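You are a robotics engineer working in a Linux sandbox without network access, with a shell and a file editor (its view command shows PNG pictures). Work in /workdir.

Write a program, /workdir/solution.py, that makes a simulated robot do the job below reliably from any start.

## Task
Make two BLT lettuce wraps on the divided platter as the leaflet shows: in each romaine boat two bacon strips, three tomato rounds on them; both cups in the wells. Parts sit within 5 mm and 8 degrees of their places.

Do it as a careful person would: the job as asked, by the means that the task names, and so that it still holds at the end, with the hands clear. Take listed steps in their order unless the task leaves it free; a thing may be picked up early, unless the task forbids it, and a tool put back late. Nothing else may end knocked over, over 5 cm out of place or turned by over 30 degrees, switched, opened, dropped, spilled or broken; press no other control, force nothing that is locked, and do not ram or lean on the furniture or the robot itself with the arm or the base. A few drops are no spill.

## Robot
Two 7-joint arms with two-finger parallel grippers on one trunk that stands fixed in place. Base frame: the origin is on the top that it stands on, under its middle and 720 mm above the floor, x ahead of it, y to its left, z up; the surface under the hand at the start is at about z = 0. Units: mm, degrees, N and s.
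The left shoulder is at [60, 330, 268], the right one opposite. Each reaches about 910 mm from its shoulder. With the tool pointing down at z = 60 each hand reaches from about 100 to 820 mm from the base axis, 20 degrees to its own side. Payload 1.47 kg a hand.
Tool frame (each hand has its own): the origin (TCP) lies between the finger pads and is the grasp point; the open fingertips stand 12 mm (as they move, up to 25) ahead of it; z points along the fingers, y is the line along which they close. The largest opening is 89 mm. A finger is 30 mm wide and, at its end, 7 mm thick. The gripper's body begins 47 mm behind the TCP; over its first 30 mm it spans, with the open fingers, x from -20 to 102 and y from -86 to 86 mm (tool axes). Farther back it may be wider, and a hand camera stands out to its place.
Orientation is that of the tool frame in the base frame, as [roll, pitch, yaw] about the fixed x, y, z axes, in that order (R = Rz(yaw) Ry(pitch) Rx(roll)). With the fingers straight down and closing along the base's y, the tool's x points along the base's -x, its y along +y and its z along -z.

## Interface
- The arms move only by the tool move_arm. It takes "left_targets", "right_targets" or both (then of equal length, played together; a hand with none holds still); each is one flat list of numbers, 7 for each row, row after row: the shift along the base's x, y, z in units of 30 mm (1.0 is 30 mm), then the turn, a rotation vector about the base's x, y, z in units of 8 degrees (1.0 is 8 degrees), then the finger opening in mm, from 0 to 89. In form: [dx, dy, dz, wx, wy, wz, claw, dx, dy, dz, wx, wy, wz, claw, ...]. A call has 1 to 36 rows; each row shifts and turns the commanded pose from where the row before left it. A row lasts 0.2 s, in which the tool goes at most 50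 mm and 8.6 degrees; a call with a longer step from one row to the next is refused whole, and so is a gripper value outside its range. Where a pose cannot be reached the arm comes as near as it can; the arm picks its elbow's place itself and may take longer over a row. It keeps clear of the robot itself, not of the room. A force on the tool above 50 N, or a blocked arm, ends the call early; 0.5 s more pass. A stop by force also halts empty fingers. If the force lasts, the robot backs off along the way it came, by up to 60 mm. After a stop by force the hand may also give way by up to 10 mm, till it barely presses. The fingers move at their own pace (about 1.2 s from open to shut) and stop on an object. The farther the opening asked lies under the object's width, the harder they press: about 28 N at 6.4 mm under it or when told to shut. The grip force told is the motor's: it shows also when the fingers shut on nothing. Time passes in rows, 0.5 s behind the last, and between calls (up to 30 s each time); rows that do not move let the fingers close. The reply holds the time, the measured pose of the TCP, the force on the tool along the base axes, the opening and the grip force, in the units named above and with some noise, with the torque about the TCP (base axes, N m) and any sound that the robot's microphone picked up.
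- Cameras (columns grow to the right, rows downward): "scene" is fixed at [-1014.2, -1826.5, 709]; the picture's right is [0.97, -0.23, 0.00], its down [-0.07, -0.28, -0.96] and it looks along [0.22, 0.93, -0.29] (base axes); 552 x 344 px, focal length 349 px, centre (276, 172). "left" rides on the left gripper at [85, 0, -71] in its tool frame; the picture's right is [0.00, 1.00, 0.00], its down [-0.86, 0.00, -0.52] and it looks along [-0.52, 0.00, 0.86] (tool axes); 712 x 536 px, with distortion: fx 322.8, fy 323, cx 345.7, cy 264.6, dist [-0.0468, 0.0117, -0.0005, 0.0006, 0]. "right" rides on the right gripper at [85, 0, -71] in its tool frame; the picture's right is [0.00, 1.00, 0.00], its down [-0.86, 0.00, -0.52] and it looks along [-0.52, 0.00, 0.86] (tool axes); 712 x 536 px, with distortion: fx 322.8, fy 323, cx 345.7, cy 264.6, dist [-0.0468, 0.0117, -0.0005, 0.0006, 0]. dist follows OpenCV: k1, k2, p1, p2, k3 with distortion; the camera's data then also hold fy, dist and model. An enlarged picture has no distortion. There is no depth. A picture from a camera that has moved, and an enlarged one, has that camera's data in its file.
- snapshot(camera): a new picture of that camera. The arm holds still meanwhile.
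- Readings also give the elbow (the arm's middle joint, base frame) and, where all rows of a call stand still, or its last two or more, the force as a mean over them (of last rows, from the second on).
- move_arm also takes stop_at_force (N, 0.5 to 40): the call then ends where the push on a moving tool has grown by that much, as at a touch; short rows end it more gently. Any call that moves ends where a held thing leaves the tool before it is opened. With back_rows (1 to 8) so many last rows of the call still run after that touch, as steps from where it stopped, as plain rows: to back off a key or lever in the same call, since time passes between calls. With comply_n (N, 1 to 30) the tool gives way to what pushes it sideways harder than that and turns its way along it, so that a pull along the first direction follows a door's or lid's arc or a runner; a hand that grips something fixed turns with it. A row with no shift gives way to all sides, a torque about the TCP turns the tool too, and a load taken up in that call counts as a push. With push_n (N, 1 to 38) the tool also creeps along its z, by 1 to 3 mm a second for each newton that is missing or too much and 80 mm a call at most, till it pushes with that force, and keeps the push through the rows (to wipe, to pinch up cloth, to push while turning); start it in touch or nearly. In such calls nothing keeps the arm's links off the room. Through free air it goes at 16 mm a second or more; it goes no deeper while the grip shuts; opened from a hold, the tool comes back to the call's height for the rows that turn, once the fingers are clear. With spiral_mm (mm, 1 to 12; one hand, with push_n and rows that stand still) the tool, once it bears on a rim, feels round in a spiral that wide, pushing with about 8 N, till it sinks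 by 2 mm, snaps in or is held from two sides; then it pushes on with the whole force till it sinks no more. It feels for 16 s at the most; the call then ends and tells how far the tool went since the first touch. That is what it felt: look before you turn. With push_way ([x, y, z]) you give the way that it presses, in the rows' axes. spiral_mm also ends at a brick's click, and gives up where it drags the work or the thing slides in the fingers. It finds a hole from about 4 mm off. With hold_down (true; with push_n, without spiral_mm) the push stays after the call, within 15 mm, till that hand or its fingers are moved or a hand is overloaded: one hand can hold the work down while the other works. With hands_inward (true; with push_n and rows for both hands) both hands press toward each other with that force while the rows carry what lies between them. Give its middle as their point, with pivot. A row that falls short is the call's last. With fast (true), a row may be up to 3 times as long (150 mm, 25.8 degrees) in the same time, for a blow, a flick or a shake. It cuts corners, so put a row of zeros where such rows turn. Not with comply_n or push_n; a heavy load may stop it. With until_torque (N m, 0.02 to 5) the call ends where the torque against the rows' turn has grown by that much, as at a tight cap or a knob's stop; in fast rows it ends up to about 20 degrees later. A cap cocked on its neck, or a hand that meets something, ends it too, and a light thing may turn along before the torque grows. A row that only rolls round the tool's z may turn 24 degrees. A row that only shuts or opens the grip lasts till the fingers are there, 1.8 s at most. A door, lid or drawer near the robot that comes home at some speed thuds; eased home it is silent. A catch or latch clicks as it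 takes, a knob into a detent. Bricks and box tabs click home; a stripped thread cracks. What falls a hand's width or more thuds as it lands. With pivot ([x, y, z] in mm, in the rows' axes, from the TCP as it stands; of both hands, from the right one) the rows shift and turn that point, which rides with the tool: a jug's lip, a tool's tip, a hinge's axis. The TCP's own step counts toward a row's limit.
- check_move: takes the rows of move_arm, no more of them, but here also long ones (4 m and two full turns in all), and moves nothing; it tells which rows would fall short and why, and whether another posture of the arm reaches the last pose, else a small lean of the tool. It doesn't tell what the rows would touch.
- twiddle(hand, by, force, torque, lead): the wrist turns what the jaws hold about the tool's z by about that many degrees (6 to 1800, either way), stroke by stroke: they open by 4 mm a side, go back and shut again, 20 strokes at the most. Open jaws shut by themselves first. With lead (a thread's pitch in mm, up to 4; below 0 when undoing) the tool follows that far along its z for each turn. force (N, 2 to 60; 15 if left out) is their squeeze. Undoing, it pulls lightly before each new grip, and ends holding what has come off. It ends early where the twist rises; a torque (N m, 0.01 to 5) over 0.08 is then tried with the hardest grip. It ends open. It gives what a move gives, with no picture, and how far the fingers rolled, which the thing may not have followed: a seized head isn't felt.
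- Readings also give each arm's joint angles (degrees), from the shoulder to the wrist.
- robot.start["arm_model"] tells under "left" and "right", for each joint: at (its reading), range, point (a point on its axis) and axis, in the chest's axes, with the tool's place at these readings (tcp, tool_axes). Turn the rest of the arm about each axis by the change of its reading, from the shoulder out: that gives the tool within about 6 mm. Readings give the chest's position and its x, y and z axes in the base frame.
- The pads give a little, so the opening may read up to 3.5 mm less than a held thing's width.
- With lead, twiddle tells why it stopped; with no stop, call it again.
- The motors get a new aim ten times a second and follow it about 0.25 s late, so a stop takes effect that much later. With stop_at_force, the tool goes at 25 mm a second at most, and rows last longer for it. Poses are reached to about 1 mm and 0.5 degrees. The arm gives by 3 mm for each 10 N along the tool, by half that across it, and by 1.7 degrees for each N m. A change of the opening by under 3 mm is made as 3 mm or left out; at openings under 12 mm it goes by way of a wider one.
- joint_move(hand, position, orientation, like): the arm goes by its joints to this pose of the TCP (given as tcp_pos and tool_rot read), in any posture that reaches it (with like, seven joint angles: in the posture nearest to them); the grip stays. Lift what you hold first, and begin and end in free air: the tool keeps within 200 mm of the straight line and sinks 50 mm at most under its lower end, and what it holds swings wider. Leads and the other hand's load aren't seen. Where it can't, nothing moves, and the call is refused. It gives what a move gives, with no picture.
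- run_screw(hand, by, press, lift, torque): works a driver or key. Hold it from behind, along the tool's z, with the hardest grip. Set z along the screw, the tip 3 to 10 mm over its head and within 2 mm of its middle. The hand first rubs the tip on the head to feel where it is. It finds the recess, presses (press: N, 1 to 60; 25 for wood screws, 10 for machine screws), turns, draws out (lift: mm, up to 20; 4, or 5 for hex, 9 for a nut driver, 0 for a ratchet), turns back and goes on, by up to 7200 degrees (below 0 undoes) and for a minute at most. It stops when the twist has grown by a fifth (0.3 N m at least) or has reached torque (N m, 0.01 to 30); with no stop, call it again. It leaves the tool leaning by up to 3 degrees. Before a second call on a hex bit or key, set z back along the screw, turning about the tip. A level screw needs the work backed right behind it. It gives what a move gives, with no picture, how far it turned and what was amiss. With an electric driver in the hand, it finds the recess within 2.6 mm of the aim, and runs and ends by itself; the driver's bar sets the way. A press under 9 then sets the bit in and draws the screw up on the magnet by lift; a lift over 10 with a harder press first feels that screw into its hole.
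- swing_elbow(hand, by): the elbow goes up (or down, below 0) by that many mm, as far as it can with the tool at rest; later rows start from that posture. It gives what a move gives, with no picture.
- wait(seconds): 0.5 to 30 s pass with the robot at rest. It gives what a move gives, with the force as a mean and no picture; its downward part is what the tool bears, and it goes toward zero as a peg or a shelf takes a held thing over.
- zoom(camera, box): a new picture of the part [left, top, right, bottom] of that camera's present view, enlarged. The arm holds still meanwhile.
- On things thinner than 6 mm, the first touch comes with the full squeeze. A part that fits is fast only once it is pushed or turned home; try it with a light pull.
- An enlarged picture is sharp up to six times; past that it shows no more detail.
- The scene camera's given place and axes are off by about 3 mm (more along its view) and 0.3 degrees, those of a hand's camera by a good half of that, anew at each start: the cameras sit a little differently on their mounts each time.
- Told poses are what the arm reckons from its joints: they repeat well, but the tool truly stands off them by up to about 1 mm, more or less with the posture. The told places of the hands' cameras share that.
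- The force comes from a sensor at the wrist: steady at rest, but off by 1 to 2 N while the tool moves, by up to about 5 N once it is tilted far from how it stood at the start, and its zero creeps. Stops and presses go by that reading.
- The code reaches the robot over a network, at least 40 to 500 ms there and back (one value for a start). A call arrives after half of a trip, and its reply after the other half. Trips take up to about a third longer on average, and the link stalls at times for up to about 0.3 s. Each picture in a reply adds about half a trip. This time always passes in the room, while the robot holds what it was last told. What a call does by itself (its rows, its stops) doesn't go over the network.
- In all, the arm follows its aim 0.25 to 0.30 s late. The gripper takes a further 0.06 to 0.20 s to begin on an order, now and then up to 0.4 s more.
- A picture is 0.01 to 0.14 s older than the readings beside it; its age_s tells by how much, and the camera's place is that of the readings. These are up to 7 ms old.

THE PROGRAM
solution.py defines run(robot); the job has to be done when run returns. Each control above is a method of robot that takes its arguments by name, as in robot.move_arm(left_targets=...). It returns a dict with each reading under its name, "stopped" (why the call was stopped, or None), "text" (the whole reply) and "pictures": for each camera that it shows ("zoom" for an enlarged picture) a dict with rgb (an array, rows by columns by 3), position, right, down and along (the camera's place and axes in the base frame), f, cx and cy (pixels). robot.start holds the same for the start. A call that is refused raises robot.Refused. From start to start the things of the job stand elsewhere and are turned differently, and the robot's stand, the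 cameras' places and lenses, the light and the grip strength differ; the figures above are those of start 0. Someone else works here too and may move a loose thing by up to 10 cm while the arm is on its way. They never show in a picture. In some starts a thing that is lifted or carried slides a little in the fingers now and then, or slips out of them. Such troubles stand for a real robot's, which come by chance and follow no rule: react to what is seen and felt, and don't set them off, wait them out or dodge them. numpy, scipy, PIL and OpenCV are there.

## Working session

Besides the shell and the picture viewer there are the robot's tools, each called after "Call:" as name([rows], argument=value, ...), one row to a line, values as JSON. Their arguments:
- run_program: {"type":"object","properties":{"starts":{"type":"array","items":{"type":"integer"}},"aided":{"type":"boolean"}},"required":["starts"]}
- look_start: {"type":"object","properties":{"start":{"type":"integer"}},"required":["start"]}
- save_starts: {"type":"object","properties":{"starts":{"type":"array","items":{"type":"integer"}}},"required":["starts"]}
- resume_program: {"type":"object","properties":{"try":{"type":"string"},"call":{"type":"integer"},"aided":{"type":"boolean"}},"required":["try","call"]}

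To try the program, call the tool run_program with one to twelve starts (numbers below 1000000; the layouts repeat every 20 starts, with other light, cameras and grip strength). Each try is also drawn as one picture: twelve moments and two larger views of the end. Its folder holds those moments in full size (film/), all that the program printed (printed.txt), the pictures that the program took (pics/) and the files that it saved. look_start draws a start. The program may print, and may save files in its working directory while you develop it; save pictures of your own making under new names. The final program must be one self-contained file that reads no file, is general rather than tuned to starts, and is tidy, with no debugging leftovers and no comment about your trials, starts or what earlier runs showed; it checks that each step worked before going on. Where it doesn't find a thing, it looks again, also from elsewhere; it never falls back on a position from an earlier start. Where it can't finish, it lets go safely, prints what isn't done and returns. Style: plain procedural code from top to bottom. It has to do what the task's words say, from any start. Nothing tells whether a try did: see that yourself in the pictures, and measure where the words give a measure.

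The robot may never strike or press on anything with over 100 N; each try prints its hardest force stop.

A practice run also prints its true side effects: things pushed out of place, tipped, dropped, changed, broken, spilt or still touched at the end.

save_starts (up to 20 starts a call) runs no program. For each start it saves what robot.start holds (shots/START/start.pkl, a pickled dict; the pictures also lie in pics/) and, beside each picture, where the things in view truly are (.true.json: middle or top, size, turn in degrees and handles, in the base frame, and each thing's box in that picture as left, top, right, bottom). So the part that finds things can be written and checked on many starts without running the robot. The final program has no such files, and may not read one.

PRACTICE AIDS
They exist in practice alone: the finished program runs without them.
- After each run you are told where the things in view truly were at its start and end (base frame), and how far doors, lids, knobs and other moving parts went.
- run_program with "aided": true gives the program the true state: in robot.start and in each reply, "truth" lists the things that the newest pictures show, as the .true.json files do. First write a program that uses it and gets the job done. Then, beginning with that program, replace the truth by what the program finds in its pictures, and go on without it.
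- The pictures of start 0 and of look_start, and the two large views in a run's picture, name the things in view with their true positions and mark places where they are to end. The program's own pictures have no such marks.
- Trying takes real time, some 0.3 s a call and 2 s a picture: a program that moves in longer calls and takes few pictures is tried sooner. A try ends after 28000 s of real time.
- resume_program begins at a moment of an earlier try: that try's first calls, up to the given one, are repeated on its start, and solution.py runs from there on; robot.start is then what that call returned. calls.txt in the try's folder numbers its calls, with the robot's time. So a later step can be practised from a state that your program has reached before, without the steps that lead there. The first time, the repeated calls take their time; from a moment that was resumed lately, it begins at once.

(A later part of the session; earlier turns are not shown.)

Call:
run_program(starts=[296,297,298,299,300,301,302,303,308,310,313,315], aided=false)

```text
start 296: the program ran to its end; ended at 902 s after 642 calls; force stops 0; side effects: none; picture: runs/052_start296/film.png
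truly, at the start (base frame, mm): romaine boat middle [396.0, 391.0, 21.0], turned 46.0 degrees; crisp bacon strip middle [377.0, -295.0, 18.0], turned 0.0 degrees; crisp bacon strip middle [439.0, -295.0, 18.0], turned 0.0 degrees; roma tomato round middle [288.0, -267.0, 12.0], turned 174.0 degrees; roma tomato round middle [317.0, -329.0, 12.0], turned -90.0 degrees; roma tomato round middle [317.0, -401.0, 12.0], turned -90.0 degrees; romaine boat middle [423.0, 220.0, 21.0], turned -89.0 degrees; crisp bacon strip middle [377.0, -435.0, 18.0], turned 0.0 degrees; crisp bacon strip middle [439.0, -435.0, 18.0], turned 0.0 degrees; roma tomato round middle [283.0, -477.0, 12.0], turned 24.0 degrees; roma tomato round middle [221.0, -298.0, 12.0], turned 172.0 degrees; roma tomato round middle [251.0, -387.0, 12.0], turned -45.0 degrees; special sauce cup middle [248.0, 298.0, 25.0], turned -90.0 degrees; pickle cup middle [221.0, 153.0, 25.0], turned -93.0 degrees; green prep board middle [350.0, 265.0, 4.0], turned -90.0 degrees; divided platter middle [335.0, -50.0, 7.0], turned -90.0 degrees
truly, at the end (base frame, mm): romaine boat middle [336.0, 46.0, 19.0], turned -90.0 degrees; crisp bacon strip middle [338.0, 61.0, 11.0], turned -90.0 degrees; crisp bacon strip middle [337.0, -131.0, 11.0], turned -91.0 degrees; roma tomato round middle [338.0, 46.0, 17.0], turned 173.0 degrees; roma tomato round middle [337.0, -146.0, 17.0], turned -90.0 degrees; roma tomato round middle [380.0, 45.0, 17.0], turned -90.0 degrees; romaine boat middle [335.0, -146.0, 19.0], turned -90.0 degrees; crisp bacon strip middle [338.0, 31.0, 11.0], turned 90.0 degrees; crisp bacon strip middle [337.0, -160.0, 11.0], turned -90.0 degrees; roma tomato round middle [295.0, 45.0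, 17.0], turned -47.0 degrees; roma tomato round middle [296.0, -146.0, 17.0], turned 175.0 degrees; roma tomato round middle [379.0, -146.0, 17.0], turned -56.0 degrees; special sauce cup middle [283.0, -50.0, 23.0], turned -118.0 degrees; pickle cup middle [386.0, -50.0, 23.0], turned -85.0 degrees; divided platter middle [335.0, -50.0, 7.0], turned -90.0 degrees; lettuce wrap leaflet middle [611.0, -107.0, 133.0], turned -90.0 degrees
boat: the boat has slipped
boat: a finger met the boat or its neighbour
boat: the boat has slipped
pickle: the pickle has slipped

start 297: the program ran to its end; ended at 956 s after 598 calls; force stops 0; side effects: none; picture: runs/052_start297/film.png
truly, at the start (base frame, mm): romaine boat middle [395.0, 360.0, 20.0], turned 121.0 degrees; crisp bacon strip middle [327.0, -345.0, 18.0], turned 0.0 degrees; crisp bacon strip middle [389.0, -345.0, 18.0], turned 0.0 degrees; roma tomato round middle [172.0, -514.0, 12.0], turned -106.0 degrees; roma tomato round middle [269.0, -415.0, 12.0], turned -27.0 degrees; romaine boat middle [332.0, 180.0, 21.0], turned -89.0 degrees; crisp bacon strip middle [327.0, -485.0, 18.0], turned 0.0 degrees; crisp bacon strip middle [389.0, -485.0, 18.0], turned 0.0 degrees; roma tomato round middle [242.0, -529.0, 12.0], turned 20.0 degrees; roma tomato round middle [258.0, -341.0, 12.0], turned -90.0 degrees; pickle cup middle [199.0, 114.0, 25.0], turned -89.0 degrees; lettuce wrap leaflet middle [560.0, -148.0, 133.0], turned -91.0 degrees; green prep board middle [300.0, 208.0, 4.0], turned -89.0 degrees; divided platter middle [285.0, -100.0, 7.0], turned -90.0 degrees; bacon rack board middle [295.0, -415.0, 8.0], turned -90.0 degrees
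truly, at the end (base frame, mm): romaine boat middle [283.0, -4.0, 19.0], turned -91.0 degrees; crisp bacon strip middle [287.0, 11.0, 11.0], turned -91.0 degrees; crisp bacon strip middle [289.0, -181.0, 11.0], turned -90.0 degrees; roma tomato round middle [330.0, -195.0, 17.0], turned -29.0 degrees; roma tomato round middle [244.0, -4.0, 17.0], turned -155.0 degrees; roma tomato round middle [330.0, -5.0, 17.0], turned -29.0 degrees; romaine boat middle [285.0, -196.0, 19.0], turned -90.0 degrees; crisp bacon strip middle [288.0, -19.0, 11.0], turned 90.0 degrees; crisp bacon strip middle [287.0, -211.0, 11.0], turned -90.0 degrees; roma tomato round middle [287.0, -5.0, 17.0], turned -59.0 degrees; roma tomato round middle [247.0, -195.0, 17.0], turned -107.0 degrees; roma tomato round middle [288.0, -196.0, 17.0], turned 56.0 degrees; special sauce cup middle [233.0, -99.0, 23.0], turned -121.0 degrees; pickle cup middle [336.0, -100.0, 23.0], turned -138.0 degrees; divided platter middle [285.0, -100.0, 7.0], turned -90.0 degrees; bacon rack board middle [295.0, -415.0, 8.0], turned -90.0 degrees

start 298: the program ran to its end; ended at 1169 s after 703 calls; force stops 0; side effects: none; picture: runs/052_start298/film.png
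truly, at the start (base frame, mm): romaine boat middle [408.0, 407.0, 21.0], turned -74.0 degrees; crisp bacon strip middle [329.0, -298.0, 18.0], turned 1.0 degrees; crisp bacon strip middle [391.0, -297.0, 18.0], turned 1.0 degrees; roma tomato round middle [269.0, -262.0, 12.0], turned -89.0 degrees; roma tomato round middle [163.0, -377.0, 10.0], turned 38.0 degrees; roma tomato round middle [253.0, -351.0, 12.0], turned 93.0 degrees; romaine boat middle [316.0, 243.0, 21.0], turned -93.0 degrees; crisp bacon strip middle [332.0, -438.0, 18.0], turned 1.0 degrees; crisp bacon strip middle [394.0, -437.0, 18.0], turned 1.0 degrees; roma tomato round middle [251.0, -465.0, 12.0], turned 33.0 degrees; roma tomato round middle [201.0, -299.0, 12.0], turned -89.0 degrees; roma tomato round middle [176.0, -452.0, 12.0], turned -163.0 degrees; pickle cup middle [179.0, 185.0, 25.0], turned -93.0 degrees; green prep board middle [285.0, 272.0, 4.0], turned -93.0 degrees; lettuce wrap leaflet middle [553.0, -61.0, 133.0], turned -92.0 degrees; bacon rack board middle [299.0, -369.0, 8.0], turned -89.0 degrees
truly, at the end (base frame, mm): romaine boat middle [287.0, 45.0, 19.0], turned -91.0 degrees; crisp bacon strip middle [290.0, 60.0, 11.0], turned -90.0 degrees; crisp bacon strip middle [289.0, 31.0, 11.0], turned 89.0 degrees; roma tomato round middle [332.0, 46.0, 17.0], turned -18.0 degrees; roma tomato round middle [246.0, -146.0, 17.0], turned 11.0 degrees; roma tomato round middle [246.0, 46.0, 17.0], turned 58.0 degrees; romaine boat middle [286.0, -147.0, 19.0], turned -91.0 degrees; crisp bacon strip middle [288.0, -132.0, 11.0], turned 90.0 degrees; crisp bacon strip middle [289.0, -162.0, 11.0], turned 89.0 degrees; roma tomato round middle [289.0, 46.0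, 17.0], turned 3.0 degrees; roma tomato round middle [288.0, -146.0, 17.0], turned -131.0 degrees; roma tomato round middle [332.0, -146.0, 17.0], turned -173.0 degrees; special sauce cup middle [234.0, -51.0, 23.0], turned 171.0 degrees; pickle cup middle [337.0, -51.0, 23.0], turned -88.0 degrees; divided platter middle [285.0, -50.0, 7.0], turned -90.0 degrees; lettuce wrap leaflet middle [553.0, -61.0, 133.0], turned -92.0 degrees
boat: the boat isn't where it was seen

start 299: the program ran to its end; ended at 888 s after 603 calls; force stops 0; side effects: none; picture: runs/052_start299/film.png
truly, at the start (base frame, mm): romaine boat middle [285.0, 366.0, 20.0], turned -36.0 degrees; crisp bacon strip middle [364.0, -354.0, 18.0], turned -1.0 degrees; crisp bacon strip middle [426.0, -355.0, 18.0], turned -1.0 degrees; roma tomato round middle [288.0, -322.0, 12.0], turned -84.0 degrees; roma tomato round middle [281.0, -397.0, 12.0], turned -66.0 degrees; roma tomato round middle [303.0, -459.0, 12.0], turned -91.0 degrees; romaine boat middle [382.0, 187.0, 21.0], turned -90.0 degrees; crisp bacon strip middle [362.0, -494.0, 18.0], turned -1.0 degrees; crisp bacon strip middle [424.0, -495.0, 18.0], turned -1.0 degrees; roma tomato round middle [206.0, -524.0, 12.0], turned 162.0 degrees; roma tomato round middle [208.0, -312.0, 12.0], turned 20.0 degrees; roma tomato round middle [213.0, -455.0, 12.0], turned -37.0 degrees; special sauce cup middle [228.0, 210.0, 25.0], turned 10.0 degrees; pickle cup middle [218.0, 89.0, 25.0], turned 1.0 degrees; green prep board middle [350.0, 215.0, 4.0], turned -90.0 degrees; divided platter middle [335.0, -100.0, 7.0], turned -90.0 degrees
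truly, at the end (base frame, mm): romaine boat middle [336.0, -5.0, 19.0], turned -90.0 degrees; crisp bacon strip middle [337.0, -20.0, 11.0], turned -90.0 degrees; crisp bacon strip middle [338.0, 9.0, 11.0], turned -90.0 degrees; roma tomato round middle [296.0, -3.0, 17.0], turned -83.0 degrees; roma tomato round middle [339.0, -3.0, 17.0], turned -66.0 degrees; roma tomato round middle [381.0, -4.0, 17.0], turned -91.0 degrees; romaine boat middle [336.0, -197.0, 19.0], turned -91.0 degrees; crisp bacon strip middle [338.0, -212.0, 11.0], turned -90.0 degrees; crisp bacon strip middle [338.0, -183.0, 11.0], turned -90.0 degrees; roma tomato round middle [380.0, -197.0, 17.0], turned 92.0 degrees; roma tomato round middle [296.0, -196.0, 17.0], turned 15.0 degrees; roma tomato round middle [338.0, -197.0, 17.0], turned -19.0 degrees; special sauce cup middle [282.0, -100.0, 23.0], turned -20.0 degrees; pickle cup middle [387.0, -100.0, 23.0], turned 97.0 degrees; divided platter middle [335.0, -100.0, 7.0], turned -90.0 degrees; bacon rack board middle [331.0, -423.0, 8.0], turned -91.0 degrees
boat: the boat isn't where it was seen
boat: a finger met the boat or its neighbour
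boat: a finger met the boat or its neighbour

start 300: the program ran to its end; ended at 1006 s after 583 calls; force stops 0; side effects: none; picture: runs/052_start300/film.png
truly, at the start (base frame, mm): romaine boat middle [350.0, 370.0, 20.0], turned -1.0 degrees; crisp bacon strip middle [320.0, -347.0, 18.0], turned -1.0 degrees; crisp bacon strip middle [382.0, -348.0, 18.0], turned -1.0 degrees; roma tomato round middle [196.0, -389.0, 12.0], turned 50.0 degrees; roma tomato round middle [260.0, -380.0, 12.0], turned -91.0 degrees; roma tomato round middle [258.0, -452.0, 12.0], turned -91.0 degrees; romaine boat middle [326.0, 189.0, 21.0], turned -91.0 degrees; crisp bacon strip middle [317.0, -487.0, 18.0], turned -1.0 degrees; crisp bacon strip middle [379.0, -488.0, 18.0], turned -1.0 degrees; roma tomato round middle [177.0, -463.0, 12.0], turned -76.0 degrees; roma tomato round middle [192.0, -301.0, 12.0], turned 27.0 degrees; roma tomato round middle [165.0, -527.0, 12.0], turned 79.0 degrees; special sauce cup middle [192.0, 252.0, 25.0], turned -91.0 degrees; pickle cup middle [255.0, 99.0, 25.0], turned 89.0 degrees; lettuce wrap leaflet middle [562.0, -72.0, 133.0], turned -91.0 degrees; green prep board middle [294.0, 218.0, 4.0], turned -91.0 degrees
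truly, at the end (base frame, mm): romaine boat middle [286.0, -3.0, 19.0], turned -91.0 degrees; crisp bacon strip middle [288.0, 12.0, 11.0], turned -90.0 degrees; crisp bacon strip middle [287.0, -18.0, 11.0], turned -90.0 degrees; roma tomato round middle [288.0, -195.0, 17.0], turned 47.0 degrees; roma tomato round middle [330.0, -3.0, 17.0], turned -91.0 degrees; roma tomato round middle [287.0, -3.0, 17.0], turned -91.0 degrees; romaine boat middle [284.0, -196.0, 19.0], turned -90.0 degrees; crisp bacon strip middle [287.0, -181.0, 11.0], turned -90.0 degrees; crisp bacon strip middle [287.0, -211.0, 11.0], turned -90.0 degrees; roma tomato round middle [331.0, -194.0, 17.0], turned -78.0 degrees; roma tomato round middle [245.0, -195.0, 17.0], turned -11.0 degrees; roma tomato round middle [246.0, -3.0, 17.0], turned 11.0 degrees; special sauce cup middle [233.0, -101.0, 23.0], turned -105.0 degrees; pickle cup middle [337.0, -100.0, 23.0], turned 30.0 degrees; divided platter middle [285.0, -100.0, 7.0], turned -90.0 degrees; bacon rack board middle [287.0, -416.0, 8.0], turned -91.0 degrees

start 301: the program ran to its end; ended at 1110 s after 656 calls; force stops 0; side effects: none; picture: runs/052_start301/film.png
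truly, at the start (base frame, mm): romaine boat middle [392.0, 418.0, 20.0], turned 107.0 degrees; crisp bacon strip middle [327.0, -295.0, 18.0], turned 0.0 degrees; crisp bacon strip middle [389.0, -295.0, 18.0], turned 0.0 degrees; roma tomato round middle [234.0, -235.0, 12.0], turned 95.0 degrees; roma tomato round middle [263.0, -384.0, 12.0], turned 127.0 degrees; roma tomato round middle [260.0, -456.0, 12.0], turned 145.0 degrees; romaine boat middle [388.0, 229.0, 21.0], turned 95.0 degrees; crisp bacon strip middle [327.0, -435.0, 18.0], turned 0.0 degrees; crisp bacon strip middle [389.0, -435.0, 18.0], turned 0.0 degrees; roma tomato round middle [194.0, -477.0, 12.0], turned 155.0 degrees; roma tomato round middle [199.0, -293.0, 12.0], turned -90.0 degrees; roma tomato round middle [164.0, -365.0, 11.0], turned 115.0 degrees; special sauce cup middle [198.0, 298.0, 25.0], turned -90.0 degrees; pickle cup middle [158.0, 203.0, 23.0], turned -178.0 degrees; lettuce wrap leaflet middle [555.0, -50.0, 133.0], turned -90.0 degrees; green prep board middle [300.0, 265.0, 4.0], turned -90.0 degrees
truly, at the end (base frame, mm): romaine boat middle [285.0, 46.0, 19.0], turned -90.0 degrees; crisp bacon strip middle [287.0, 61.0, 11.0], turned -90.0 degrees; crisp bacon strip middle [289.0, -131.0, 11.0], turned 90.0 degrees; roma tomato round middle [288.0, -146.0, 17.0], turned 83.0 degrees; roma tomato round middle [329.0, 47.0, 17.0], turned 126.0 degrees; roma tomato round middle [287.0, 45.0, 17.0], turned 145.0 degrees; romaine boat middle [286.0, -147.0, 19.0], turned -90.0 degrees; crisp bacon strip middle [287.0, 31.0, 11.0], turned 90.0 degrees; crisp bacon strip middle [288.0, -161.0, 11.0], turned -91.0 degrees; roma tomato round middle [331.0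, -145.0, 17.0], turned 167.0 degrees; roma tomato round middle [245.0, 46.0, 17.0], turned -125.0 degrees; roma tomato round middle [246.0, -146.0, 17.0], turned 109.0 degrees; special sauce cup middle [232.0, -51.0, 23.0], turned -100.0 degrees; pickle cup middle [337.0, -50.0, 23.0], turned -163.0 degrees; divided platter middle [285.0, -50.0, 7.0], turned -90.0 degrees; lettuce wrap leaflet middle [555.0, -50.0, 133.0], turned -90.0 degrees

start 302: the program ran to its end; ended at 851 s after 583 calls; force stops 0; side effects: none; picture: runs/052_start302/film.png
truly, at the start (base frame, mm): romaine boat middle [410.0, 376.0, 21.0], turned -70.0 degrees; crisp bacon strip middle [387.0, -290.0, 18.0], turned 1.0 degrees; crisp bacon strip middle [449.0, -290.0, 18.0], turned 1.0 degrees; roma tomato round middle [326.0, -306.0, 12.0], turned -72.0 degrees; roma tomato round middle [231.0, -452.0, 12.0], turned 77.0 degrees; roma tomato round middle [317.0, -367.0, 12.0], turned 83.0 degrees; romaine boat middle [382.0, 237.0, 21.0], turned -90.0 degrees; crisp bacon strip middle [388.0, -430.0, 18.0], turned 1.0 degrees; crisp bacon strip middle [450.0, -429.0, 18.0], turned 1.0 degrees; roma tomato round middle [329.0, -469.0, 12.0], turned -89.0 degrees; roma tomato round middle [223.0, -269.0, 11.0], turned -155.0 degrees; roma tomato round middle [215.0, -332.0, 9.0], turned -89.0 degrees; special sauce cup middle [235.0, 274.0, 25.0], turned -83.0 degrees; pickle cup middle [248.0, 173.0, 25.0], turned -90.0 degrees; lettuce wrap leaflet middle [609.0, -69.0, 133.0], turned -92.0 degrees; green prep board middle [350.0, 265.0, 4.0], turned -90.0 degrees
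truly, at the end (base frame, mm): romaine boat middle [338.0, 44.0, 19.0], turned -90.0 degrees; crisp bacon strip middle [339.0, 59.0, 11.0], turned -90.0 degrees; crisp bacon strip middle [338.0, -132.0, 11.0], turned 90.0 degrees; roma tomato round middle [380.0, -144.0, 17.0], turned -62.0 degrees; roma tomato round middle [296.0, 45.0, 17.0], turned 36.0 degrees; roma tomato round middle [380.0, 45.0, 17.0], turned 83.0 degrees; romaine boat middle [336.0, -146.0, 19.0], turned -88.0 degrees; crisp bacon strip middle [339.0, 30.0, 11.0], turned 90.0 degrees; crisp bacon strip middle [339.0, -160.0, 11.0], turned 91.0 degrees; roma tomato round middle [339.0, 45.0, 17.0], turned -149.0 degrees; roma tomato round middle [338.0, -145.0, 17.0], turned -161.0 degrees; roma tomato round middle [298.0, -147.0, 17.0], turned -88.0 degrees; special sauce cup middle [282.0, -49.0, 23.0], turned -101.0 degrees; pickle cup middle [386.0, -50.0, 23.0], turned -141.0 degrees; divided platter middle [335.0, -50.0, 7.0], turned -90.0 degrees; lettuce wrap leaflet middle [609.0, -69.0, 133.0], turned -92.0 degrees
boat: the boat has slipped

start 303: the program ran to its end; ended at 768 s after 548 calls; force stops 0; side effects: none; picture: runs/052_start303/film.png
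truly, at the start (base frame, mm): romaine boat middle [360.0, 418.0, 19.0], turned 74.0 degrees; crisp bacon strip middle [377.0, -295.0, 18.0], turned 0.0 degrees; crisp bacon strip middle [439.0, -295.0, 18.0], turned 0.0 degrees; roma tomato round middle [319.0, -271.0, 12.0], turned 171.0 degrees; roma tomato round middle [317.0, -401.0, 12.0], turned -90.0 degrees; romaine boat middle [384.0, 235.0, 21.0], turned -90.0 degrees; crisp bacon strip middle [377.0, -435.0, 18.0], turned 0.0 degrees; crisp bacon strip middle [439.0, -435.0, 18.0], turned 0.0 degrees; roma tomato round middle [317.0, -473.0, 12.0], turned -90.0 degrees; special sauce cup middle [251.0, 297.0, 25.0], turned -90.0 degrees; lettuce wrap leaflet middle [605.0, -50.0, 133.0], turned -90.0 degrees; green prep board middle [353.0, 263.0, 4.0], turned -90.0 degrees; divided platter middle [335.0, -50.0, 7.0], turned -90.0 degrees; bacon rack board middle [345.0, -365.0, 8.0], turned -90.0 degrees
truly, at the end (base frame, mm): romaine boat middle [333.0, 46.0, 19.0], turned -91.0 degrees; crisp bacon strip middle [336.0, 61.0, 11.0], turned -91.0 degrees; crisp bacon strip middle [339.0, -132.0, 11.0], turned 90.0 degrees; roma tomato round middle [336.0, 45.0, 17.0], turned 170.0 degrees; roma tomato round middle [338.0, -146.0, 17.0], turned 81.0 degrees; roma tomato round middle [379.0, 46.0, 17.0], turned -89.0 degrees; romaine boat middle [336.0, -147.0, 19.0], turned -91.0 degrees; crisp bacon strip middle [335.0, 30.0, 11.0], turned 90.0 degrees; crisp bacon strip middle [339.0, -162.0, 11.0], turned 89.0 degrees; roma tomato round middle [295.0, 46.0, 17.0], turned -149.0 degrees; roma tomato round middle [297.0, -145.0, 17.0], turned 147.0 degrees; roma tomato round middle [380.0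, -145.0, 17.0], turned -40.0 degrees; special sauce cup middle [283.0, -50.0, 23.0], turned -119.0 degrees; pickle cup middle [387.0, -50.0, 23.0], turned 129.0 degrees; divided platter middle [335.0, -50.0, 7.0], turned -90.0 degrees; lettuce wrap leaflet middle [605.0, -50.0, 133.0], turned -90.0 degrees

start 308: the program ran to its end; ended at 808 s after 563 calls; force stops 0; side effects: none; picture: runs/052_start308/film.png
truly, at the start (base frame, mm): romaine boat middle [426.0, 424.0, 18.0], turned 91.0 degrees; crisp bacon strip middle [357.0, -312.0, 18.0], turned -10.0 degrees; crisp bacon strip middle [418.0, -322.0, 18.0], turned -10.0 degrees; roma tomato round middle [305.0, -264.0, 12.0], turned -100.0 degrees; roma tomato round middle [292.0, -335.0, 12.0], turned -100.0 degrees; romaine boat middle [382.0, 237.0, 21.0], turned -90.0 degrees; crisp bacon strip middle [333.0, -450.0, 18.0], turned -10.0 degrees; crisp bacon strip middle [394.0, -460.0, 18.0], turned -10.0 degrees; special sauce cup middle [248.0, 298.0, 25.0], turned -90.0 degrees; pickle cup middle [251.0, 144.0, 25.0], turned -106.0 degrees; lettuce wrap leaflet middle [591.0, -164.0, 133.0], turned -91.0 degrees; divided platter middle [335.0, -50.0, 7.0], turned -90.0 degrees; green prep board middle [350.0, 265.0, 4.0], turned -90.0 degrees; bacon rack board middle [314.0, -375.0, 8.0], turned -100.0 degrees
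truly, at the end (base frame, mm): romaine boat middle [333.0, 45.0, 19.0], turned -91.0 degrees; crisp bacon strip middle [337.0, 31.0, 11.0], turned -90.0 degrees; crisp bacon strip middle [338.0, 60.0, 11.0], turned -91.0 degrees; roma tomato round middle [337.0, 46.0, 17.0], turned -149.0 degrees; roma tomato round middle [380.0, 45.0, 17.0], turned -101.0 degrees; roma tomato round middle [338.0, -147.0, 17.0], turned 176.0 degrees; romaine boat middle [335.0, -148.0, 19.0], turned -90.0 degrees; crisp bacon strip middle [339.0, -162.0, 11.0], turned -91.0 degrees; crisp bacon strip middle [338.0, -134.0, 11.0], turned -90.0 degrees; roma tomato round middle [381.0, -147.0, 17.0], turned -169.0 degrees; roma tomato round middle [296.0, -148.0, 17.0], turned 68.0 degrees; roma tomato round middle [295.0, 45.0, 17.0], turned 116.0 degrees; special sauce cup middle [283.0, -49.0, 23.0], turned -108.0 degrees; pickle cup middle [386.0, -50.0, 23.0], turned -177.0 degrees; divided platter middle [335.0, -50.0, 7.0], turned -90.0 degrees; lettuce wrap leaflet middle [591.0, -164.0, 133.0], turned -91.0 degrees

start 310: the program ran to its end; ended at 802 s after 597 calls; force stops 0; side effects: none; picture: runs/052_start310/film.png
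truly, at the start (base frame, mm): romaine boat middle [398.0, 406.0, 20.0], turned 80.0 degrees; crisp bacon strip middle [370.0, -331.0, 18.0], turned -6.0 degrees; crisp bacon strip middle [431.0, -338.0, 18.0], turned -6.0 degrees; roma tomato round middle [314.0, -286.0, 12.0], turned -96.0 degrees; roma tomato round middle [306.0, -358.0, 12.0], turned -96.0 degrees; romaine boat middle [380.0, 230.0, 21.0], turned -89.0 degrees; crisp bacon strip middle [354.0, -470.0, 18.0], turned -6.0 degrees; crisp bacon strip middle [416.0, -477.0, 18.0], turned -6.0 degrees; special sauce cup middle [245.0, 289.0, 25.0], turned -89.0 degrees; lettuce wrap leaflet middle [609.0, -57.0, 133.0], turned -92.0 degrees; green prep board middle [347.0, 258.0, 4.0], turned -89.0 degrees; divided platter middle [335.0, -50.0, 7.0], turned -90.0 degrees; bacon rack board middle [330.0, -397.0, 8.0], turned -96.0 degrees
truly, at the end (base frame, mm): romaine boat middle [335.0, 45.0, 19.0], turned -91.0 degrees; crisp bacon strip middle [339.0, 60.0, 11.0], turned -91.0 degrees; crisp bacon strip middle [339.0, 29.0, 11.0], turned -91.0 degrees; roma tomato round middle [296.0, -146.0, 17.0], turned -146.0 degrees; roma tomato round middle [381.0, 45.0, 17.0], turned -97.0 degrees; roma tomato round middle [338.0, 45.0, 17.0], turned -98.0 degrees; romaine boat middle [335.0, -147.0, 19.0], turned -91.0 degrees; crisp bacon strip middle [339.0, -133.0, 11.0], turned -90.0 degrees; crisp bacon strip middle [338.0, -163.0, 11.0], turned -91.0 degrees; roma tomato round middle [297.0, 46.0, 17.0], turned 113.0 degrees; roma tomato round middle [338.0, -147.0, 17.0], turned -130.0 degrees; roma tomato round middle [381.0, -147.0, 17.0], turned -94.0 degrees; special sauce cup middle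 [283.0, -51.0, 23.0], turned -105.0 degrees; pickle cup middle [386.0, -50.0, 23.0], turned -131.0 degrees; divided platter middle [335.0, -50.0, 7.0], turned -90.0 degrees; lettuce wrap leaflet middle [609.0, -57.0, 133.0], turned -92.0 degrees
boat: the boat has slipped

start 313: the program ran to its end; ended at 724 s after 516 calls; force stops 0; side effects: none; picture: runs/052_start313/film.png
truly, at the start (base frame, mm): romaine boat middle [301.0, 417.0, 20.0], turned 104.0 degrees; crisp bacon strip middle [365.0, -300.0, 18.0], turned 0.0 degrees; crisp bacon strip middle [427.0, -299.0, 18.0], turned 0.0 degrees; roma tomato round middle [305.0, -262.0, 12.0], turned -90.0 degrees; roma tomato round middle [305.0, -334.0, 12.0], turned -90.0 degrees; romaine boat middle [386.0, 240.0, 21.0], turned -91.0 degrees; crisp bacon strip middle [366.0, -440.0, 18.0], turned 0.0 degrees; crisp bacon strip middle [428.0, -439.0, 18.0], turned 0.0 degrees; roma tomato round middle [304.0, -412.0, 12.0], turned 166.0 degrees; special sauce cup middle [253.0, 302.0, 25.0], turned -91.0 degrees; pickle cup middle [236.0, 202.0, 25.0], turned 127.0 degrees; lettuce wrap leaflet middle [600.0, -139.0, 133.0], turned -91.0 degrees; divided platter middle [335.0, -50.0, 7.0], turned -90.0 degrees; green prep board middle [354.0, 268.0, 4.0], turned -91.0 degrees; bacon rack board middle [333.0, -370.0, 8.0], turned -90.0 degrees
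truly, at the end (base frame, mm): romaine boat middle [337.0, 45.0, 19.0], turned -91.0 degrees; crisp bacon strip middle [339.0, 61.0, 11.0], turned -90.0 degrees; crisp bacon strip middle [340.0, 32.0, 11.0], turned 90.0 degrees; roma tomato round middle [296.0, 46.0, 17.0], turned -20.0 degrees; roma tomato round middle [382.0, 46.0, 17.0], turned -90.0 degrees; roma tomato round middle [339.0, -145.0, 17.0], turned -18.0 degrees; romaine boat middle [335.0, -146.0, 19.0], turned -90.0 degrees; crisp bacon strip middle [340.0, -132.0, 11.0], turned 90.0 degrees; crisp bacon strip middle [339.0, -160.0, 11.0], turned -90.0 degrees; roma tomato round middle [382.0, -146.0, 17.0], turned -121.0 degrees; roma tomato round middle [338.0, 46.0, 17.0], turned 147.0 degrees; roma tomato round middle [297.0, -144.0, 17.0], turned -46.0 degrees; special sauce cup middle [283.0, -50.0, 23.0], turned -119.0 degrees; pickle cup middle [388.0, -50.0, 23.0], turned 97.0 degrees; divided platter middle [335.0, -50.0, 7.0], turned -90.0 degrees; lettuce wrap leaflet middle [600.0, -139.0, 133.0], turned -91.0 degrees

start 315: the program ran to its end; ended at 796 s after 579 calls; force stops 0; side effects: none; picture: runs/052_start315/film.png
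truly, at the start (base frame, mm): romaine boat middle [382.0, 459.0, 21.0], turned -90.0 degrees; crisp bacon strip middle [373.0, -195.0, 18.0], turned -2.0 degrees; crisp bacon strip middle [435.0, -198.0, 18.0], turned -2.0 degrees; roma tomato round middle [238.0, -361.0, 12.0], turned 150.0 degrees; roma tomato round middle [230.0, -134.0, 12.0], turned -4.0 degrees; roma tomato round middle [309.0, -299.0, 12.0], turned -92.0 degrees; romaine boat middle [382.0, 337.0, 21.0], turned -90.0 degrees; crisp bacon strip middle [368.0, -335.0, 18.0], turned -2.0 degrees; crisp bacon strip middle [430.0, -337.0, 18.0], turned -2.0 degrees; roma tomato round middle [307.0, -371.0, 12.0], turned -92.0 degrees; roma tomato round middle [246.0, -188.0, 12.0], turned -92.0 degrees; roma tomato round middle [203.0, -281.0, 10.0], turned 136.0 degrees; special sauce cup middle [248.0, 398.0, 25.0], turned -90.0 degrees; pickle cup middle [221.0, 263.0, 25.0], turned -31.0 degrees; lettuce wrap leaflet middle [605.0, 50.0, 133.0], turned -90.0 degrees; green prep board middle [350.0, 365.0, 4.0], turned -90.0 degrees
truly, at the end (base frame, mm): romaine boat middle [336.0, 146.0, 19.0], turned -90.0 degrees; crisp bacon strip middle [337.0, 160.0, 11.0], turned -90.0 degrees; crisp bacon strip middle [338.0, 132.0, 11.0], turned -90.0 degrees; roma tomato round middle [338.0, -47.0, 17.0], turned 151.0 degrees; roma tomato round middle [380.0, -46.0, 17.0], turned -80.0 degrees; roma tomato round middle [380.0, 146.0, 17.0], turned -92.0 degrees; romaine boat middle [336.0, -47.0, 19.0], turned -91.0 degrees; crisp bacon strip middle [338.0, -31.0, 11.0], turned -91.0 degrees; crisp bacon strip middle [337.0, -62.0, 11.0], turned -91.0 degrees; roma tomato round middle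 [337.0, 145.0, 17.0], turned -152.0 degrees; roma tomato round middle [295.0, 147.0, 17.0], turned -77.0 degrees; roma tomato round middle [296.0, -47.0, 17.0], turned 133.0 degrees; special sauce cup middle [283.0, 50.0, 23.0], turned -121.0 degrees; pickle cup middle [386.0, 50.0, 23.0], turned -72.0 degrees; divided platter middle [335.0, 50.0, 7.0], turned -90.0 degrees; lettuce wrap leaflet middle [605.0, 50.0, 133.0], turned -90.0 degrees
```

```bash
cd /workdir; md5sum solution.py runs/052_start296/solution.py; ls runs/052_start296/pics | grep png | sed -n '8,14p' | tr '\n' ' '; python3 - <<'EOF'
import glob
from PIL import Image
ims=[]
for d in sorted(glob.glob('runs/052_*')):
    f=sorted(glob.glob(d+'/pics/*_left.png'))[-1]
    ims.append(Image.open(f).convert('RGB').rotate(180).crop((130,110,580,430)).resize((338,240)))
M=Image.new('RGB',(338*4,240*3))
for k,i in enumerate(ims): M.paste(i,(k%4*338,k//4*240))
M.save('v/m.png')
def row(s,idx):
    F=sorted(glob.glob(f'runs/052_start{s}/pics/*_left.png')); return [Image.open(F[i]).convert('RGB').rotate(180).resize((178,134)) for i in idx]
R=[row(296,range(6,14)),row(296,range(14,22)),row(296,range(22,30)),row(296,range(-20,-12)),row(302,range(6,14)),row(302,range(14,22)),row(310,range(6,14)),row(310,range(14,22))]
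M=Image.new('RGB',(178*8,134*len(R)))
for r,L in enumerate(R):
    for c,i in enumerate(L): M.paste(i,(c*178,r*134))
M.save('v/m2.png')
EOF
```

```text
a687b5a106e712bdfef9b62891e36c84  solution.py
a687b5a106e712bdfef9b62891e36c84  runs/052_start296/solution.py
016_left.png 019_left.png 021_left.png 025_left.png 028_left.png 031_left.png 040_left.png 
```

View /workdir/v/m.png

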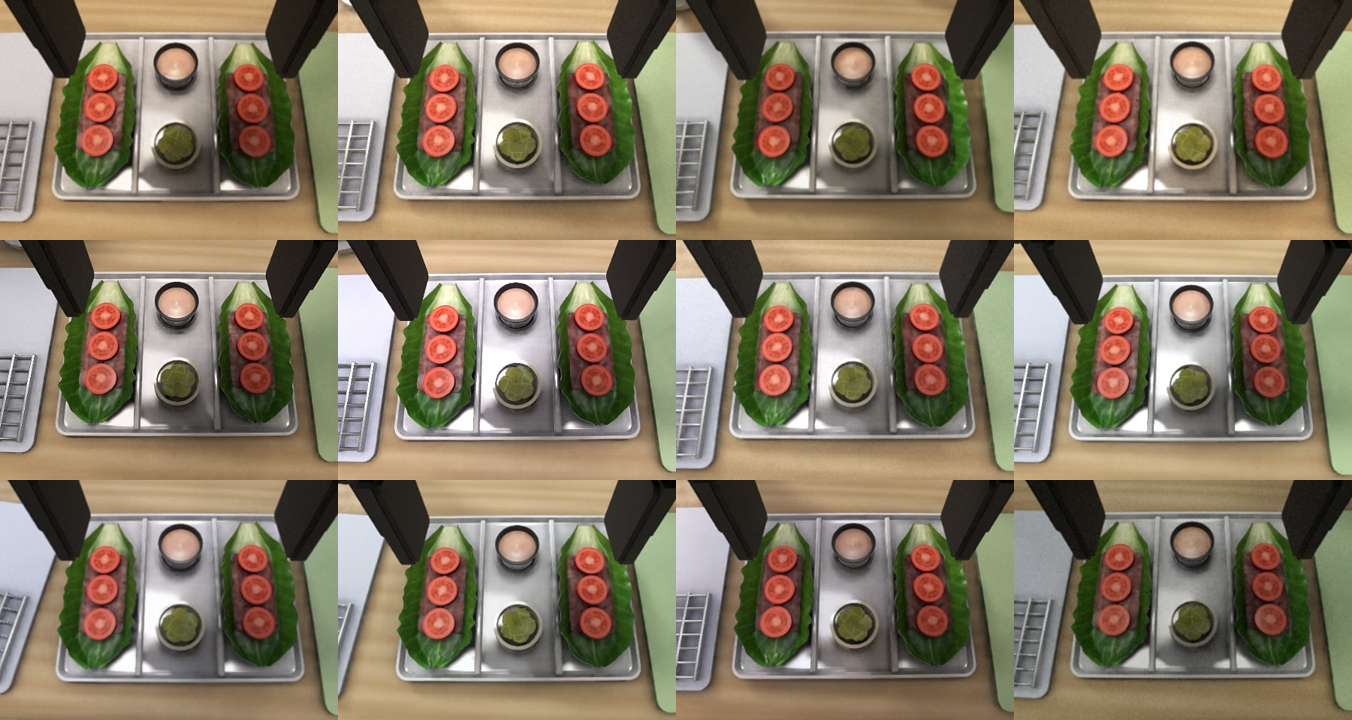

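View /workdir/v/m2.png

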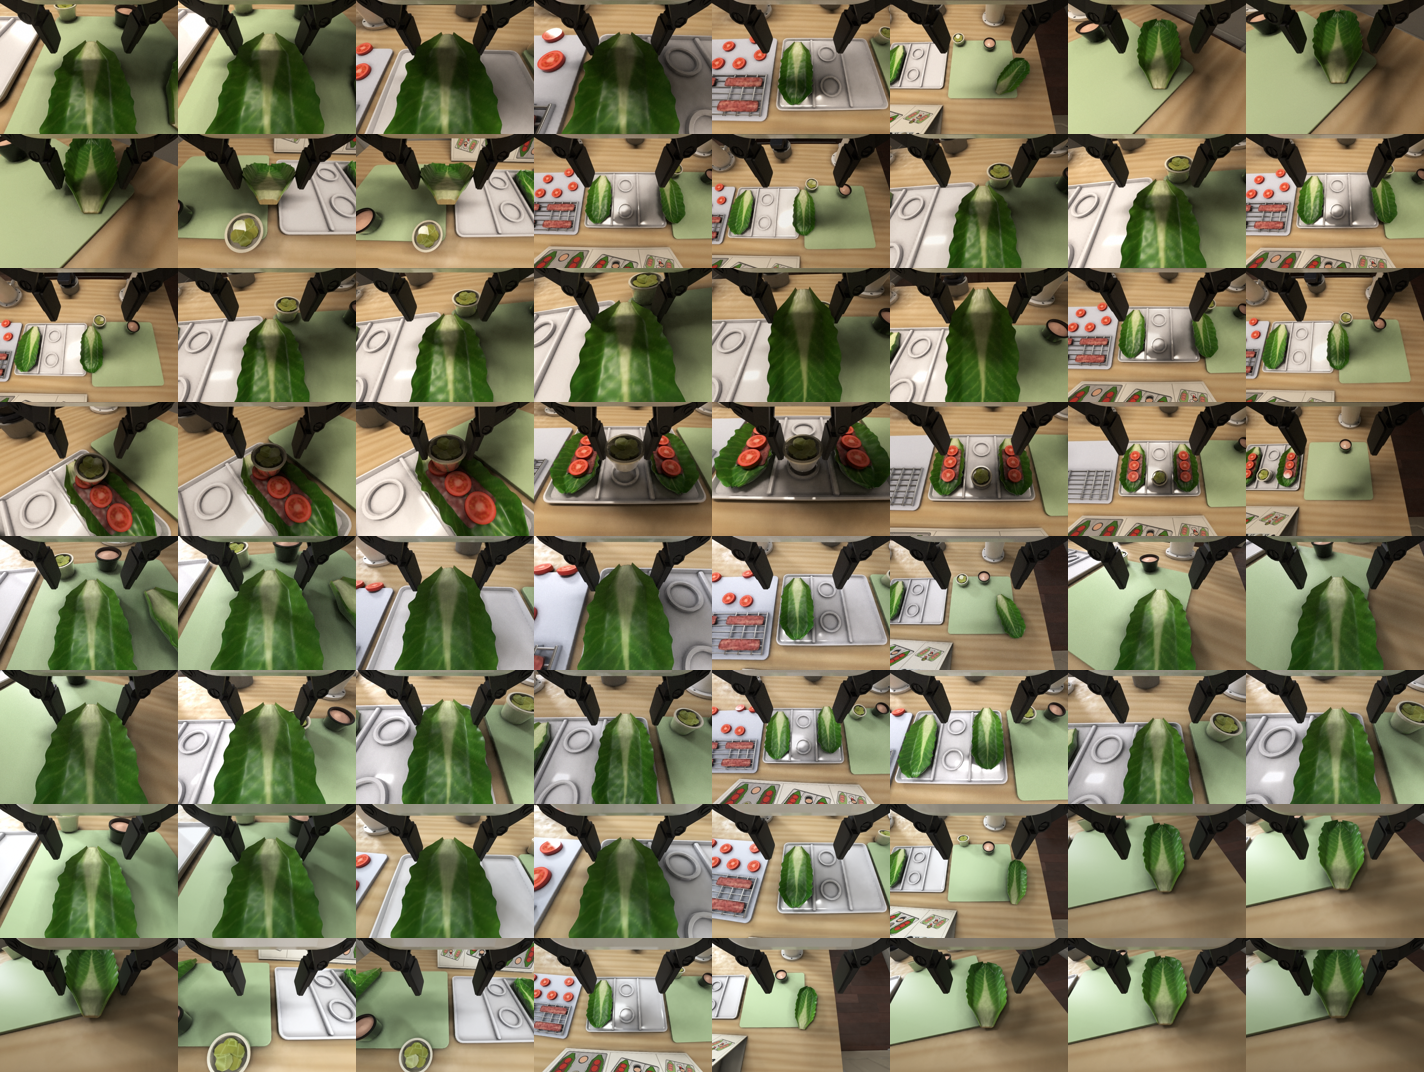

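```bash
cd /workdir && md5sum solution.py final_v8.py && python3 -m py_compile solution.py && echo compiled && wc -l solution.py && grep -nE "open\(|pickle\.|truth|imwrite|np\.load|np\.save" solution.py | head
```

```text
a687b5a106e712bdfef9b62891e36c84  solution.py
a687b5a106e712bdfef9b62891e36c84  final_v8.py
compiled
1235 solution.py
```

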